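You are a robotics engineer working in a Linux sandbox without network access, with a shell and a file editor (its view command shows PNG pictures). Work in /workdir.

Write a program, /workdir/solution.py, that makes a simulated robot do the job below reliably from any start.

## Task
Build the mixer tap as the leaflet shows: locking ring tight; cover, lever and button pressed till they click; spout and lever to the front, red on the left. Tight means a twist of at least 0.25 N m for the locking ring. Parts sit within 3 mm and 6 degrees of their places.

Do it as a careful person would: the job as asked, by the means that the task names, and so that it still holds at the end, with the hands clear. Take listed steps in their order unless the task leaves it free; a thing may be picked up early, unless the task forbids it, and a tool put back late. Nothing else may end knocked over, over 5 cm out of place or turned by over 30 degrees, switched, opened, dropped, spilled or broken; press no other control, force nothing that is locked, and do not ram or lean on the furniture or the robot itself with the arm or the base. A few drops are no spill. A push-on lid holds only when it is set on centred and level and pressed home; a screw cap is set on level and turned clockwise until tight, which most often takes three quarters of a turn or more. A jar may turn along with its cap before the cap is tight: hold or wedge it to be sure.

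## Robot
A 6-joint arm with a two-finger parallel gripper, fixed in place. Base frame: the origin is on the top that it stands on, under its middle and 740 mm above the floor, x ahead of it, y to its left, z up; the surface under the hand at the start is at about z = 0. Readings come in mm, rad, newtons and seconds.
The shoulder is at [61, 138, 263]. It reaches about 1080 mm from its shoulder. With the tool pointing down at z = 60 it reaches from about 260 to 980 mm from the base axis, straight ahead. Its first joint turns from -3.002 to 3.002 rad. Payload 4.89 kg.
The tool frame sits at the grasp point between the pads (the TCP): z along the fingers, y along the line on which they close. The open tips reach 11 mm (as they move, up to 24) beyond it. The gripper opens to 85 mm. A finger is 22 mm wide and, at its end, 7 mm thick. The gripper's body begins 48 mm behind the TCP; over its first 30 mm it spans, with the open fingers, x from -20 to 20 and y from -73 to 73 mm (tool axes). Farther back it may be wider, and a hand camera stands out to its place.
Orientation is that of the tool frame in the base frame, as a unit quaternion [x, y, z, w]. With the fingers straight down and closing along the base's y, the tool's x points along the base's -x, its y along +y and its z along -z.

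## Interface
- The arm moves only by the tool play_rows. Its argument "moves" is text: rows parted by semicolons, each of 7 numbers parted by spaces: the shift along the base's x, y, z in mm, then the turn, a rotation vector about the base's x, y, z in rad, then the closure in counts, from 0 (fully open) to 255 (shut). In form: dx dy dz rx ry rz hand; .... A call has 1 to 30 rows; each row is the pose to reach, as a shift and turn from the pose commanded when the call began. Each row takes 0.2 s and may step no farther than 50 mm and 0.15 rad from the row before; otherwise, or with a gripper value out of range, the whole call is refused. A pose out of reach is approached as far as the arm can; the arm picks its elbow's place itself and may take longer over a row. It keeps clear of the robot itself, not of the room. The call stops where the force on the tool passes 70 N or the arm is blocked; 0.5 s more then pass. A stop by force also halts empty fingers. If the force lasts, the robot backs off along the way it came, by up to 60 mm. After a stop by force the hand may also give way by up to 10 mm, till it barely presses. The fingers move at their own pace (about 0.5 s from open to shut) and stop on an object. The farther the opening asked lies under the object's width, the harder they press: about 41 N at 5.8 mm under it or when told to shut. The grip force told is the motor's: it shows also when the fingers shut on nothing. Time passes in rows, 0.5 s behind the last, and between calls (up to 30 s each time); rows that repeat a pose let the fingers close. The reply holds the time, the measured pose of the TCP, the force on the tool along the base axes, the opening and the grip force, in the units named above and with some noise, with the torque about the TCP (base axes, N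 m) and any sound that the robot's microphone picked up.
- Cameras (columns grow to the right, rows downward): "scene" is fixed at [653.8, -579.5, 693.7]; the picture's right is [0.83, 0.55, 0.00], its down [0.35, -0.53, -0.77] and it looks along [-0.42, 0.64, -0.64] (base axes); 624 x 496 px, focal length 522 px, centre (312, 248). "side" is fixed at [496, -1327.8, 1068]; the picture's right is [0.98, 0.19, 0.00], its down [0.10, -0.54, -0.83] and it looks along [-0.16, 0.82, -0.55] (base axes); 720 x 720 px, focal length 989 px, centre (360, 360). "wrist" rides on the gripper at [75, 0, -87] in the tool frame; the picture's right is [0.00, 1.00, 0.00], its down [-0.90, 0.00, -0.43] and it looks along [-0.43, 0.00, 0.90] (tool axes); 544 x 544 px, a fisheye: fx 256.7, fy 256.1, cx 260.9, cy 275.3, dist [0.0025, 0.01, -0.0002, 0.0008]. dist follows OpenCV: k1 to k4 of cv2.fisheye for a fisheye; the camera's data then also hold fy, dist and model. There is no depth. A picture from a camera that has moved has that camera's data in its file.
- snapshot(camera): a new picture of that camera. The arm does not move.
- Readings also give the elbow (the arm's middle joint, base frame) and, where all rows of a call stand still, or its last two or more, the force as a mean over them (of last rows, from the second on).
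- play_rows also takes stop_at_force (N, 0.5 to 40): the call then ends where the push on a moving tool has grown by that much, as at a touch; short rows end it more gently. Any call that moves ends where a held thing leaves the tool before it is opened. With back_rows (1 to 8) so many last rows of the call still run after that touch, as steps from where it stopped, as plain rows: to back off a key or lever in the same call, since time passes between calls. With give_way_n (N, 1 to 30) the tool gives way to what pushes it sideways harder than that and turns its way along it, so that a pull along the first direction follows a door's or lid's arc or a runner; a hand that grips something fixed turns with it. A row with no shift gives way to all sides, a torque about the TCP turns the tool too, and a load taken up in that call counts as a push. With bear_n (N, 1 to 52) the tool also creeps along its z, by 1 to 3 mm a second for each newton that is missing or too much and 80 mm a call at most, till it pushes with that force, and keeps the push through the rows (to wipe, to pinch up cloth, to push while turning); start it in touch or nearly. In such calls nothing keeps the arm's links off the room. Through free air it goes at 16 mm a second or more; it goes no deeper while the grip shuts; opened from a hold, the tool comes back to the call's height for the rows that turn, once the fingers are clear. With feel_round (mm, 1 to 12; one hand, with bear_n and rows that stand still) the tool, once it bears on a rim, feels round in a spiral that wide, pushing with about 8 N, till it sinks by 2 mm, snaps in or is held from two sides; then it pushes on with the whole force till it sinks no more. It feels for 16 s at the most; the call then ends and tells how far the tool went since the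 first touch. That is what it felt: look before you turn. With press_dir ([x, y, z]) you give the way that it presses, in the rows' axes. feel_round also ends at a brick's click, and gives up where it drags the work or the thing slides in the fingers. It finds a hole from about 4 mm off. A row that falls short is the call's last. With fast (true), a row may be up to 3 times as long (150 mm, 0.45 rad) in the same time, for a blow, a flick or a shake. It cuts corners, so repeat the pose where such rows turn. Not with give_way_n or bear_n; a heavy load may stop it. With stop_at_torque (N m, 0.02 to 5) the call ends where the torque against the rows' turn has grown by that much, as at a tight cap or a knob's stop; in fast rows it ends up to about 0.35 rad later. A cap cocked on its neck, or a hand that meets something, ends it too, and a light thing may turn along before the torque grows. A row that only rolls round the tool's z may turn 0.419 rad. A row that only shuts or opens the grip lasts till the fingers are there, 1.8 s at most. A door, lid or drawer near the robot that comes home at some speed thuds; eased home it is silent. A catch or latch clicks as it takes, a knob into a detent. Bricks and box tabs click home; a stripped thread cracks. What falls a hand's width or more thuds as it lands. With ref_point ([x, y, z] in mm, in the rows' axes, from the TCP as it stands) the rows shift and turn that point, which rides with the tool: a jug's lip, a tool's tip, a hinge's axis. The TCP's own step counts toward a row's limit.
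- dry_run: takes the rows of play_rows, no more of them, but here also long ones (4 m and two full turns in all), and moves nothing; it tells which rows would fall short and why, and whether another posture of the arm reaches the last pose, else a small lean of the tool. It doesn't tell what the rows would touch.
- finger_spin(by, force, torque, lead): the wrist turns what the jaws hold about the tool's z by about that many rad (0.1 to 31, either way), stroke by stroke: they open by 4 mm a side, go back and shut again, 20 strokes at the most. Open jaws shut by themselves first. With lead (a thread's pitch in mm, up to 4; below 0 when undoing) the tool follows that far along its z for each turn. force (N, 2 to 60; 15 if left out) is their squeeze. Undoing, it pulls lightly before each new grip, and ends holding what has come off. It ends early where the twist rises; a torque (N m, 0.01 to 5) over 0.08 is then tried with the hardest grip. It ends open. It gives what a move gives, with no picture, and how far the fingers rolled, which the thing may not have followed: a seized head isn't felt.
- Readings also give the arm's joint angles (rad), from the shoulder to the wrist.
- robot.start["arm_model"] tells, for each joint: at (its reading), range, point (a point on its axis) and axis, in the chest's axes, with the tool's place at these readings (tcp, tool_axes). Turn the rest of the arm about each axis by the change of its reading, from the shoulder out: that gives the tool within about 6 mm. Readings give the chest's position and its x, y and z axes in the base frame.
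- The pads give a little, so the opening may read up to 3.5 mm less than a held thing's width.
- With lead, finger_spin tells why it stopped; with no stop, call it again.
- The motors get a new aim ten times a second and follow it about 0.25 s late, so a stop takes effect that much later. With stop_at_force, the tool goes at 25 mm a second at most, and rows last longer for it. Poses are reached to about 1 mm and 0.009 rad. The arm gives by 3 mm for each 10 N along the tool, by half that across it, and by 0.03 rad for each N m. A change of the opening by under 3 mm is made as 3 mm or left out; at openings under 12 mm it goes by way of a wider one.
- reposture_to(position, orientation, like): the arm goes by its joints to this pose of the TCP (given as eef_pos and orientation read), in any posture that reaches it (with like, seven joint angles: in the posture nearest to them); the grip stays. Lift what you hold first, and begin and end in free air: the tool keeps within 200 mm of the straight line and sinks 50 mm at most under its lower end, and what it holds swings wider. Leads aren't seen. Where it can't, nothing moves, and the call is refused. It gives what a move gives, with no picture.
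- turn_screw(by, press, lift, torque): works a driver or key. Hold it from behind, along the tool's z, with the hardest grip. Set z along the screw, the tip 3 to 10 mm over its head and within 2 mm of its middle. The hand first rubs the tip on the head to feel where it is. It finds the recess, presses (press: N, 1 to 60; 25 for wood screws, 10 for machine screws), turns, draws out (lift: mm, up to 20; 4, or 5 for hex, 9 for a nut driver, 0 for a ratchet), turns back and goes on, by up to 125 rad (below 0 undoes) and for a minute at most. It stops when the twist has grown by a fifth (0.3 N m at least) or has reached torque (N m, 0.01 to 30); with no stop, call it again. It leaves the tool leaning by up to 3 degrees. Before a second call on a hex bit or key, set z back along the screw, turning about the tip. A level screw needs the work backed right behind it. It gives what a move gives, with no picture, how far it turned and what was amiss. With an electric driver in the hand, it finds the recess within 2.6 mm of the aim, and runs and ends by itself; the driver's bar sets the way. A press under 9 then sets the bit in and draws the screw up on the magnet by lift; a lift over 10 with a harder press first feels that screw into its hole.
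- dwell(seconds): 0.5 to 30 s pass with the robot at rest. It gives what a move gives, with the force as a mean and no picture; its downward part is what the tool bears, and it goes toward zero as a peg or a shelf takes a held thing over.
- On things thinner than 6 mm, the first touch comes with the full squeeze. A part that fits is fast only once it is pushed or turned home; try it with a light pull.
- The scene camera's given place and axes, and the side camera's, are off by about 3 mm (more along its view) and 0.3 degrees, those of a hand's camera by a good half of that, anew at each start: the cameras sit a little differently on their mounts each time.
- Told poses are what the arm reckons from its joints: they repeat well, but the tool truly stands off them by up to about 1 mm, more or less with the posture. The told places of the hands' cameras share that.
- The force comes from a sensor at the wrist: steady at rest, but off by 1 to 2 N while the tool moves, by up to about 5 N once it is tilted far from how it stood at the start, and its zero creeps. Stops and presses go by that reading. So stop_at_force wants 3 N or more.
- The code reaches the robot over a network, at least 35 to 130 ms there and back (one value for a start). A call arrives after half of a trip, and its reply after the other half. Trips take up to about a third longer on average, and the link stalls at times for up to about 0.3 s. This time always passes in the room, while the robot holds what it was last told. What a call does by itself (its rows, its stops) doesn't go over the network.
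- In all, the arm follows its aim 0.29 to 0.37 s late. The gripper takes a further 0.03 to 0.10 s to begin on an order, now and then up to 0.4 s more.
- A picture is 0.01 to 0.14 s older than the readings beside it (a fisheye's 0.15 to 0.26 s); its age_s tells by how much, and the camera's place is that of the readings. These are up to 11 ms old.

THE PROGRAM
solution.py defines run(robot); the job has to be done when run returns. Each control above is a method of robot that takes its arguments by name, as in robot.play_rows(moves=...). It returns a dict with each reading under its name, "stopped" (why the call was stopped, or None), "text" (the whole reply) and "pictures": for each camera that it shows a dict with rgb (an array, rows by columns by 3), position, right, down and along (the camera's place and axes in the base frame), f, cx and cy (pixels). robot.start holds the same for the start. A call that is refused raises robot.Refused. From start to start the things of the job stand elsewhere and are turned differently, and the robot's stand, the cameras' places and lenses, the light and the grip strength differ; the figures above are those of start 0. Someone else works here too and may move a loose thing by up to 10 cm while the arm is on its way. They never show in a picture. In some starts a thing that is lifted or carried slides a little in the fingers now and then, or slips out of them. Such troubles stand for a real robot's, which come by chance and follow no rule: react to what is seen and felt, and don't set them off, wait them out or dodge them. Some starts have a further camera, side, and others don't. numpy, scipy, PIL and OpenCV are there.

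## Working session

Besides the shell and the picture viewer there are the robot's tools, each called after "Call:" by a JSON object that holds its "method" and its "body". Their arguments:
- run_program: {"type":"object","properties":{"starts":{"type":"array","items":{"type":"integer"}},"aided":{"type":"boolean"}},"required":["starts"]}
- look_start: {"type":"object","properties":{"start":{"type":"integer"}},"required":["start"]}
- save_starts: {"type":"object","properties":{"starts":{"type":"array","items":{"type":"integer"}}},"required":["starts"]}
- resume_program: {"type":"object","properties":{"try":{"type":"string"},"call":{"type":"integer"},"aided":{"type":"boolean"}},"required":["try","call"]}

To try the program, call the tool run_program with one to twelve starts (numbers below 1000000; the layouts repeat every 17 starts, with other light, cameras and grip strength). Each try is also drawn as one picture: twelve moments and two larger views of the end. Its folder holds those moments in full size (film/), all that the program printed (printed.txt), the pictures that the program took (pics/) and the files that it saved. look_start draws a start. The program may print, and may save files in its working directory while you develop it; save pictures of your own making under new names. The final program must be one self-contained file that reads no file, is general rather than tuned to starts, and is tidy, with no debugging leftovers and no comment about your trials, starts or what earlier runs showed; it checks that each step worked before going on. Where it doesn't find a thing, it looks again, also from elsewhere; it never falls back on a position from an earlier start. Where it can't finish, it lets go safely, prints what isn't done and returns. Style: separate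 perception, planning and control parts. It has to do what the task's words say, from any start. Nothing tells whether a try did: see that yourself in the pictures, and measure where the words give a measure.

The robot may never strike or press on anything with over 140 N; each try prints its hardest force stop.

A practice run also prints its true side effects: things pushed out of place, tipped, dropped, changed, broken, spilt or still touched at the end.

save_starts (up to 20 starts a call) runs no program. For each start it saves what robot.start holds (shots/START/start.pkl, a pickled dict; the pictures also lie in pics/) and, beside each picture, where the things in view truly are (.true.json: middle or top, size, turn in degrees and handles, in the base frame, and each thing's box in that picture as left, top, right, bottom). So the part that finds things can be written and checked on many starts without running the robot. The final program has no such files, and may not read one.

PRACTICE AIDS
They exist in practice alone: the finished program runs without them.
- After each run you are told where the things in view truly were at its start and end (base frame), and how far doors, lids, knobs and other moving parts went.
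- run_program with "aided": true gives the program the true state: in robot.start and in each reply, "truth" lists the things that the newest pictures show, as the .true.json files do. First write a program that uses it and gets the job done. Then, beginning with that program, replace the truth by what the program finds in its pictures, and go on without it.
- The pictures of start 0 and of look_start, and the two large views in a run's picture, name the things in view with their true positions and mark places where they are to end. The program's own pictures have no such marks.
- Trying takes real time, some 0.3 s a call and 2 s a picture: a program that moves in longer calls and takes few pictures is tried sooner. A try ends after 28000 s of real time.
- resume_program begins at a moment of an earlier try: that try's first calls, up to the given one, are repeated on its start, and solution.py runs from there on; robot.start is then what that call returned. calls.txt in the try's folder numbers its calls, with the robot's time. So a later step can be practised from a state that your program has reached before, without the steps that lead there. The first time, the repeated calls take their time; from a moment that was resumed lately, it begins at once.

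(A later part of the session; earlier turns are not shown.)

View /workdir/pics/w1.png

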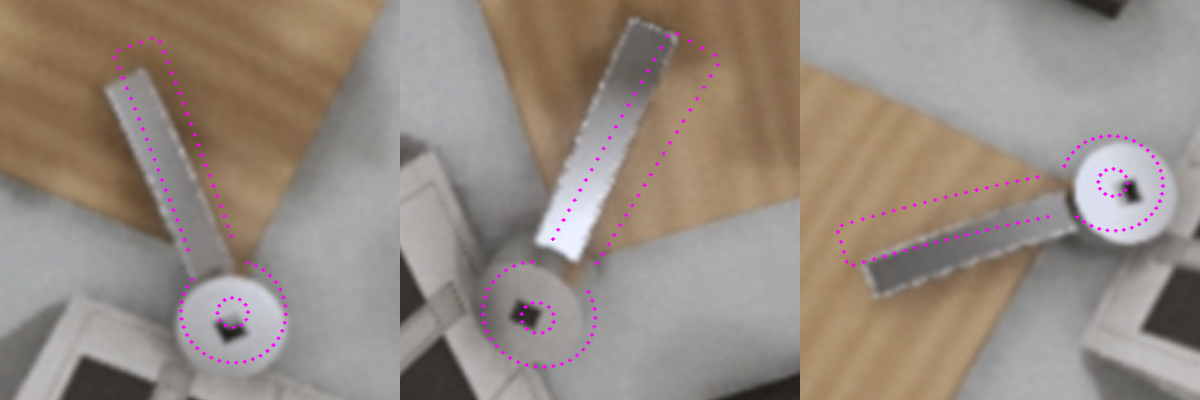

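```bash
cd /workdir && wc -l src/*.py && cat src/a_head.py src/b_shapes.py src/c_see.py
```

```text
   81 src/a_head.py
  194 src/b_shapes.py
  164 src/c_see.py
  258 src/c_see2.py
  182 src/d_route.py
  186 src/e_plan.py
  150 src/f_arm.py
  588 src/g_job.py
 1803 total
"""Builds the mixer tap: slip ring, spout, cartridge, locking ring, cover, lever, button.

The file has four parts: the shapes of the things, perception (pictures to poses),
planning (poses to routes and grasps) and control (the arm, and the job's steps).
Lengths are in mm, angles in rad. A pose is a 4 x 4 matrix in the base frame.
"""
from dataclasses import dataclass, field, replace
from itertools import product
from statistics import median_low

import cv2
import numpy as np
from scipy.ndimage import maximum_filter
from scipy.spatial.transform import Rotation

UP = np.array([0.0, 0.0, 1.0])
DEG = np.pi / 180


def wrap(angle):
    return (angle + np.pi) % (2 * np.pi) - np.pi


def turn(vector):
    return Rotation.from_rotvec(vector).as_matrix()


def turn_between(start, end):
    """Rotation vector, in base axes, that takes one pose's axes to another's."""
    return Rotation.from_matrix(end[:3, :3] @ start[:3, :3].T).as_rotvec()


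def pose_of(place=(0, 0, 0), axes=np.eye(3)):
    pose = np.eye(4)
    pose[:3, :3], pose[:3, 3] = axes, place
    return pose


def upright(place, yaw=0.0):
    return pose_of(place, turn(UP * yaw))


def shifted(pose, shift):
    return pose_of(pose[:3, 3] + shift, pose[:3, :3])


def at_height(pose, z):
    return shifted(pose, UP * (z - pose[2, 3]))


def nudge(change, pivot=(0, 0, 0)):
    """A small motion, three shifts and three turns about the pivot, as a pose."""
    axes = turn(change[3:6])
    return pose_of(change[:3] + pivot - axes @ pivot, axes)


def apply(pose, points):
    return np.asarray(points, float) @ pose[:3, :3].T + pose[:3, 3]


def heading(pose):
    return np.arctan2(pose[1, 0], pose[0, 0])


def tilt_of(pose):
    return np.arccos(np.clip(pose[2, 2], -1, 1))


def unit(angle):
    return np.array([np.cos(angle), np.sin(angle), 0.0])


def tool_pose(place, yaw, lean=0.0):
    """Fingers down, tool x towards yaw, then leant about the line on which they close."""
    return pose_of(place, turn(UP * yaw) @ np.diag([1.0, -1.0, -1.0]) @ turn([0, lean, 0]))


def tip_reach(opening):
    """How far the fingertips stand beyond the TCP at this opening."""
    return 24.3 - 57 * (1 - np.sqrt(1 - (opening / 114 - 0.098) ** 2))



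# ------------------------------------------------------------------ the shapes of the things
# A thing's own frame has its origin on its axis, at its underside; x points to its front.
# A feature is a row of ten numbers: place, tangent, the side from which it shows (or zeros),
# and how far it lies beside that place as seen from the camera (for a cylinder's outline).

NEAR, FAR = 1, -1
BOARD_TOP, PLATE_TOP = 8.0, 20.0
GROUNDS = (BOARD_TOP, 0.0, PLATE_TOP)


def arc(radius, z, count=24, side=0, start=0.0, end=2 * np.pi, face=0):
    """Features on a circle; side keeps them to its half NEAR the camera or FAR from it, face to one end."""
    angle = start + (end - start) * (np.arange(count) + 0.5) / count
    out = np.stack([np.cos(angle), np.sin(angle), 0 * angle], axis=1)
    return np.column_stack([radius * out + z * UP, np.cross(UP, out), side * out + face * UP, 0 * angle])


def line(start, end, count=12, side=(0, 0, 0), beside=0.0):
    start, along = np.array(start, float), np.subtract(end, start)
    points = start + (np.arange(count)[:, None] + 0.5) / count * along
    return np.hstack([points, np.tile([*along / np.linalg.norm(along), *side, beside], (count, 1))])


def outline(corners, count):
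    return np.vstack([line(a, b, count) for a, b in zip(corners, corners[1:] + corners[:1])])


def square(half, z, count):
    return outline([(half, half, z), (-half, half, z), (-half, -half, z), (half, -half, z)], count)


def bar_top(root, tip):
    """Top edges of a bar along x; root and tip are (x, half width, z)."""
    mirror = np.array([1, -1, 1])
    return np.vstack([line(root, tip, 20), line(root * mirror, tip * mirror, 20), line(tip, tip * mirror, 4)])


def bar_sides(half_width, *lines):
    """Lines, each from one (x, z) to another, on both side faces of a bar."""
    return np.vstack([line((x0, side * half_width, z0), (x1, side * half_width, z1), 16, (0, side, 0))
                      for (x0, z0), (x1, z1) in lines for side in (-1, 1)])


def drum(radius, bottom, top, count=8):
    """A cylinder seen from the side."""
    return np.vstack([arc(radius, z, 24, NEAR) for z in (bottom, top)]
                     + [line(UP * bottom, UP * top, count, beside=side * radius) for side in (-1, 1)])


def crest(radius, *heights):
    """The upper side of a cylinder that lies: lower down, metal mirrors the ground and is lost against it."""
    return np.vstack([arc(radius, z, 16, NEAR, np.pi - 0.8, np.pi + 0.8) for z in heights])


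def resting(z, pitch=0.0, roll=0.0):
    """A way to lie: the origin's height over the ground, and the turns to the front and side in degrees."""
    return pose_of(UP * z, turn([0, pitch * DEG, 0]) @ turn([roll * DEG, 0, 0]))


@dataclass(eq=False)
class Shape:
    """A thing and how it looks: its rims and colours, and the marks that show its heading."""
    name: str
    profile: list               # corners (radius, z) of the round part
    rims: np.ndarray
    colours: list
    marks: np.ndarray = None
    mark_colours: list = ()
    rests: list = (resting(0),)
    bar_tip: tuple = None       # x, half width, z
    focus: tuple = None         # the middle of what shows, if that isn't the top
    in_hand: "Shape" = None     # how it looks in the hand, if the fingers hide its top
    on_post: "Shape" = None     # how it looks on the tap, if the post hides much of it
    fallen: list = field(default_factory=list)  # how it looks on its side or upside down

    @property
    def radius(self):
        return max(radius for radius, _ in self.profile)

    @property
    def height(self):
        return self.profile[-1][1]

    @property
    def keyed(self):
        return self.marks is not None

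    @property
    def edges(self):
        return np.vstack([self.rims, self.marks]) if self.keyed else self.rims

    def middle(self, pose):
        return pose[..., :3, 3] + pose[..., :3, :3] @ (self.focus or UP * self.height)

    def other_look(self, focus, rests, rims, colours, marks=None):
        return replace(self, focus=focus, rests=rests, rims=np.vstack(rims), colours=colours,
                       marks=marks, mark_colours=(), fallen=[])


PLATE_CORNERS = [(100, 75, PLATE_TOP), (-55, 75, PLATE_TOP), (-55, -75, PLATE_TOP), (100, -75, PLATE_TOP)]
PLATE = Shape(
    "base plate", [(0, PLATE_TOP)],
    rims=outline(PLATE_CORNERS, 30),
    colours=[("dark", outline([np.multiply(corner, (0.92, 0.92, 1)) for corner in PLATE_CORNERS], 5))])
BODY = Shape(
    "tap body", [(20.4, 105)],
    rims=arc(20.4, 105, 24, start=0.3, end=2 * np.pi - 0.3),
    colours=[("brass", arc(15, 100, 12))],
    marks=PLATE.rims,
    mark_colours=PLATE.colours)
SLIP_RING = Shape(
    "slip ring", [(26.2, 0), (26.2, 8)],
    rims=np.vstack([arc(26.2, 8, 32, FAR), arc(25.8, 0, 32, NEAR), arc(21.8, 8, 32, NEAR), arc(22.2, 0, 32, FAR)]),
    colours=[("white", arc(24, 8))],
    rests=[resting(7), resting(0)])
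SPOUT = Shape(
    "spout", [(26, 0), (26, 52)],
    rims=np.vstack([arc(26, 52, 32), arc(22.8, 52, 32)]),
    colours=[],
    marks=bar_top((32, 11.8, 38.7), (126.8, 11.7, 55)),
    mark_colours=[("grey", line((35, 0, 39), (120, 0, 54)))],
    rests=[resting(1.3, 3), resting(10, 23)],
    bar_tip=(127, 12, 55))
CARTRIDGE = Shape(
    "cartridge", [(17.5, 0), (17.5, 42.4), (6, 72)],
    rims=np.vstack([arc(17.55, 42.4, 32), arc(11.85, 51, side=FAR), arc(11.7, 42.4, side=NEAR)]),
    colours=[("blue", arc(9.5, 51, 12)), ("white", np.vstack([arc(16, 42.4, 12), arc(2, 72, 4)]))],
    marks=square(4.42, 72, 5))
LUG = np.vstack([line((19, -2, z), (19, 2, z), 3) for z in (24, 27, 30)])
LOCKING_RING = Shape(
    "locking ring", [(24.5, 0), (24.5, 25)],
    rims=np.vstack([arc(23.95, 25, 40), arc(12.15, 25, 32)]),
    colours=[("brass", arc(18, 25))])
COVER = Shape(
    "cover", [(28.5, 0), (28.5, 30)],
    rims=np.vstack([arc(27.5, 28.2, 32), arc(12.6, 30, 32)]),
    colours=[("grey", np.vstack([arc(16, 30, 12), arc(22, 29.5, 12)]))])
LEVER = Shape(
    "lever", [(20, 0), (20, 28)],
    rims=np.vstack([arc(18.35, 26.2, 32, start=0.5, end=2 * np.pi - 0.5), arc(5.3, 28, 12)]),
    colours=[("grey", arc(12, 28, 12))],
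    marks=bar_top((24, 7.8, 28), (97.8, 7.7, 42.3)),
    mark_colours=[("grey", line((28, 0, 28.5), (92, 0, 41)))],
    rests=[resting(0), resting(8, 24)],
    bar_tip=(98, 8, 43))
BUTTON = Shape(
    "button", [(4.3, 0), (9, 6.3), (9, 15)],
    rims=np.vstack([arc(7.35, 15, 32), arc(9.05, 14.65, side=FAR)]),
    colours=[("painted", arc(4.5, 15, 12))],
    marks=line((-6.5, 0, 15), (6.5, 0, 15)),
    mark_colours=[("red", arc(4.5, 15, 6, start=-2.7, end=-0.4)), ("blue", arc(4.5, 15, 6, start=0.4, end=2.7))])

SLIP_RING.on_post = SLIP_RING.other_look(
    None, [], [arc(25.8, 0, 48, NEAR), arc(21.8, 8, 48, NEAR)], [("white", arc(24, 8, 32, NEAR))])
CARTRIDGE.in_hand = CARTRIDGE.other_look(
    (0, 0, 36), [],
    [arc(radius, z, 48, NEAR) for radius, z in ((16.75, 0), (17.4, 10.5), (17.55, 42.4), (11.7, 42.4))],
    [("blue", np.vstack([arc(17, 5, 24, NEAR), arc(11.7, 46, 24, NEAR)])), ("grey", arc(17.5, 36, 24, NEAR))])
SPOUT.fallen = [SPOUT.other_look(
    (50, 0, 33), [resting(26, 6.3, 90), resting(26, 6.3, -90)],
    [bar_sides(12, ((25, 37.5), (127, 55)), ((25, 16), (127, 45)))],
    [("grey", bar_sides(12, ((30, 28), (122, 49))))], drum(26, 0, 52, 4))]
CARTRIDGE.fallen = [CARTRIDGE.other_look(
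    (0, 0, 32), [resting(17.5, 90)],
    [drum(17.5, 10.5, 42.4), drum(17, 0, 10.5, 3), drum(11.7, 42.4, 51, 3)],
    CARTRIDGE.in_hand.colours)]
LOCKING_RING.fallen = [
    LOCKING_RING.other_look(
        (0, 0, 12.5), [resting(24.5, 90)],
        [crest(24.5, 0, 25), drum(24.5, 0, 25)[::2], arc(12.15, 25, 16, face=1), arc(21.5, 0, 16, face=-1)],
        [("brass", crest(24.5, 5, 20))]),
    LOCKING_RING.other_look(
        (0, 0, 0), [resting(25, 180)], [arc(24.2, 0, 40), arc(21.5, 0, 32)], [("brass", arc(23, 0))])]
COVER.fallen = [
    COVER.other_look(
        (0, 0, 14), [resting(28.5, 90)],
        [crest(28.5, 0, 27.5), drum(28.5, 0, 27.5)[::3], arc(12.6, 30, 16, face=1)],
        [("grey", crest(28.5, 5, 22)), ("gleam", crest(28.5, 14)[4:12])]),
    COVER.other_look(
        (0, 0, 0), [resting(30, 180)], [arc(28.5, 0, 40), arc(26, 0, 32)], [("grey", arc(27.3, 0))])]
LEVER.fallen = [LEVER.other_look(
    (40, 0, 24), [resting(20, 6.9, 90), resting(20, 6.9, -90)],
    [bar_sides(8, ((20, 27.6), (99, 43.2)), ((20, 17.1), (99, 38.2)))],
    [("grey", bar_sides(8, ((24, 23.3), (95, 39.5))))], drum(20, 0, 27, 4))]
BUTTON.fallen = [
    BUTTON.other_look(
        (0, 0, 9), [resting(3.5, 53), resting(6.7, 73), resting(9, 90)],
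        [drum(9, 6.3, 14.7, 5), drum(4.3, 0, 3, 3)[:24], arc(7.35, 15, face=1)],
        [("white", arc(9, 11, 24, NEAR)), ("painted", arc(4.5, 15, 12, face=1))]),
    BUTTON.other_look(
        (0, 0, 7), [resting(15, 180)], [arc(9, 7, 32), arc(4.3, 0, 12)],
        [("white", arc(7, 7, 12)), ("white", arc(1.5, 0, 6))])]


# ------------------------------------------------------------------ perception: pictures

def ramp(value, low, high):
    return np.clip((value - low) / (high - low), 0, 1)


def balanced(rgb):
    """The picture scaled so that the worktop, the commonest light grey in it, reads 1."""
    image = rgb.astype(np.float32)
    pixels = image[::3, ::3].reshape(-1, 3)
    value = pixels.max(axis=1)
    grey = pixels[(value > 0.6 * np.percentile(value, 90)) & (np.ptp(pixels, axis=1) < 0.2 * value)]
    return image / (np.median(grey, axis=0) if len(grey) > 200 else 160.0).astype(np.float32)


def colour_maps(image):
    red, green, blue = np.moveaxis(image, 2, 0)
    value = image.max(axis=2) + 0.05
    grey = ramp(np.ptp(image, axis=2) / value, 0.36, 0.16)
    maps = {
        "grey": grey,
        "white": grey * ramp(value, 0.65, 0.95),
        "dark": grey * ramp(value, 0.95, 0.8),
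        "brass": np.maximum(ramp((2 * green - red - blue) / value, 0.06, 0.16), 0.8 * ramp(value, 1.3, 1.45)),
        "blue": ramp((blue - red) / value, 0.03, 0.15),
        "red": ramp(np.minimum(red - green, red + blue - 2 * green) / value, 0.06, 0.2),
        "gleam": ramp(cv2.dilate(value, np.ones((25, 25))), 1.15, 1.4),
    }
    maps["painted"] = np.maximum(maps["red"], maps["blue"])
    return maps


def edge_map(image):
    """Per pixel, the direction of the edge there as a doubled angle; its length tells how clear it is."""
    dx, dy = (cv2.Sobel(image, cv2.CV_32F, *order) / 8 for order in ((1, 0), (0, 1)))
    xx, yy, xy = (cv2.GaussianBlur((a * b).sum(axis=2), (0, 0), 0.6) for a, b in ((dx, dx), (dy, dy), (dx, dy)))
    faint = 0.015 + 0.045 * image.max(axis=2)
    return np.dstack([yy - xx, -2 * xy]) / (xx + yy + faint ** 2)[..., None]


def sample(image, pixels, how=cv2.INTER_LINEAR):
    """The image's values at a table of (column, row) places."""
    pixels = np.asarray(pixels, np.float32)
    return np.concatenate([cv2.remap(image, pixels[k:k + 30000], None, how) for k in range(0, len(pixels), 30000)])


class View:
    """A picture with its camera; mount is the correction of the camera's told place."""

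    def __init__(self, picture, mount=np.eye(4)):
        axes = np.array([picture["right"], picture["down"], picture["along"]], float).T
        self.told = pose_of(picture["position"], Rotation.from_matrix(axes).as_matrix())
        self.pose = self.told @ mount
        self.raw = picture  # DBG
        self.focal = np.array([picture["f"], picture.get("fy", picture["f"])], np.float32)
        self.centre = np.array([picture["cx"], picture["cy"]], np.float32)
        self.fisheye = [float(k) for k in picture["dist"]] if picture.get("model") == "fisheye" else None
        self.image = cv2.GaussianBlur(balanced(np.asarray(picture["rgb"])), (0, 0), 0.6)
        self.colours = colour_maps(self.image)
        self.edges = edge_map(self.image)

    def project(self, points, camera=None):
        camera = (self.pose if camera is None else camera).astype(points.dtype)
        local = (points - camera[:3, 3]) @ camera[:3, :3]
        if self.fisheye is None:
            scale = 1 / np.maximum(local[..., 2], 1)
        else:
            off_axis = np.hypot(local[..., 0], local[..., 1]) + 1e-6
            angle = np.arctan2(off_axis, local[..., 2])
            scale = angle * np.polyval(np.array(self.fisheye[::-1] + [1], points.dtype), angle * angle) / off_axis
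        return local[..., :2] * scale[..., None] * self.focal + self.centre

    def facing(self, poses, features):
        """Places and tangents of a shape's features for each of a stack of poses, and whether they show."""
        poses, features = np.asarray(poses, np.float32), features.astype(np.float32)
        axes = poses[:, :3, :3].transpose(0, 2, 1)
        points, tangents = features[:, :3] @ axes + poses[:, None, :3, 3], features[:, 3:6] @ axes
        sight = self.pose[:3, 3].astype(np.float32) - points
        round_ = np.flatnonzero(features[:, 9])
        across = np.cross(tangents[:, round_], sight[:, round_])
        points[:, round_] += across * (features[round_, 9] / np.linalg.norm(across, axis=2))[..., None]
        return points, tangents, np.einsum("...i,...i", sight, features[:, 6:9] @ axes) >= 0

    def trace(self, points, tangents):
        """Where edge points lie in the picture, and which way the edge runs there."""
        pixels = self.project(points)
        along = self.project(points + tangents / 2) - pixels
        return pixels, along / (np.hypot(along[..., 0], along[..., 1])[..., None] + 1e-9)

    def colour_at(self, name, poses, patch):
        """For each pose, how much of the patch has this colour; a patch that doesn't show counts as all."""
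        points, _, shows = self.facing(poses, patch)
        return ((sample(self.colours[name], self.project(points)) * shows).sum(axis=1) + 1e-6) / (shows.sum(axis=1) + 1e-6)

    def pixel_size(self, place):
        return np.linalg.norm(place - self.pose[:3, 3]) / self.focal[0]


# ------------------------------------------------------------------ perception: finding shapes

def edge_match(view, poses, edges):
    points, tangents, shows = view.facing(poses, edges)
    pixels, along = view.trace(points, tangents)
    seen, x, y = sample(view.edges, pixels), along[..., 0], along[..., 1]
    agreement = (seen[..., 0] * (x * x - y * y) + seen[..., 1] * 2 * x * y) * shows
    return np.maximum(agreement.sum(axis=1) / (shows.sum(axis=1) + 1e-6), 0)


def colour_match(view, poses, colours):
    match = np.ones(len(poses))
    for name, patch in colours:
        match *= 0.1 + 0.9 * view.colour_at(name, poses, patch)
    return match ** (1 / max(len(colours), 1))


def rim_match(view, shape, poses):
    return edge_match(view, poses, shape.rims) * colour_match(view, poses, shape.colours)


def match(view, shape, poses):
    """From 0 to 1, how well the picture shows the shape at each pose."""
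    score = rim_match(view, shape, poses)
    if shape.keyed:
        score = np.sqrt(score * edge_match(view, poses, shape.marks) * colour_match(view, poses, shape.mark_colours))
    return score


def spun(shape, pose, turns):
    """The pose turned by each angle about the vertical through the shape's middle."""
    return np.array([nudge(np.r_[0, 0, 0, UP * angle], shape.middle(pose)) @ pose for angle in turns])


def rolled(pose, turns):
    """The pose turned by each angle about its own axis."""
    return pose @ np.array([upright((0, 0, 0), angle) for angle in turns])


def best_turn(view, shape, pose):
    poses = spun(shape, pose, np.arange(0, 360, 2) * DEG)
    return poses[match(view, shape, poses).argmax()]


def candidates(view, shape, guess, span, turns=(0.0,), count=12):
    """The likeliest poses that lie as the guess does, within span of it; best first."""
    step = 2 * view.pixel_size(shape.middle(guess))
    offsets = np.arange(-span, span + step, step)
    shifts = np.stack(np.meshgrid(offsets, offsets, [0.0]), axis=-1).reshape(-1, 3)
    poses, scores = np.tile(guess, (len(shifts), 1, 1)), np.zeros(len(shifts))
    for turned in spun(shape, guess, turns):
        trials = np.tile(turned.astype(np.float32), (len(shifts), 1, 1))
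        trials[:, :3, 3] += shifts
        showing = shape.rims[view.facing([turned], shape.rims)[2][0]]
        rough = edge_match(view, trials, showing[::len(showing) // 14 + 1])
        likely = np.argsort(-rough)[:len(rough) // 25 + 50]
        score = rim_match(view, shape, trials[likely])
        better = likely[score > scores[likely]]
        poses[better], scores[likely] = trials[better], np.maximum(score, scores[likely])
    peaks = np.flatnonzero(scores == maximum_filter(scores.reshape(len(offsets), -1), 5).ravel())
    poses = poses[peaks[np.argsort(-scores[peaks])[:count]]]
    if shape.keyed:
        poses = np.array([best_turn(view, shape, pose) for pose in poses])
    return poses[np.argsort(-match(view, shape, poses))]
```

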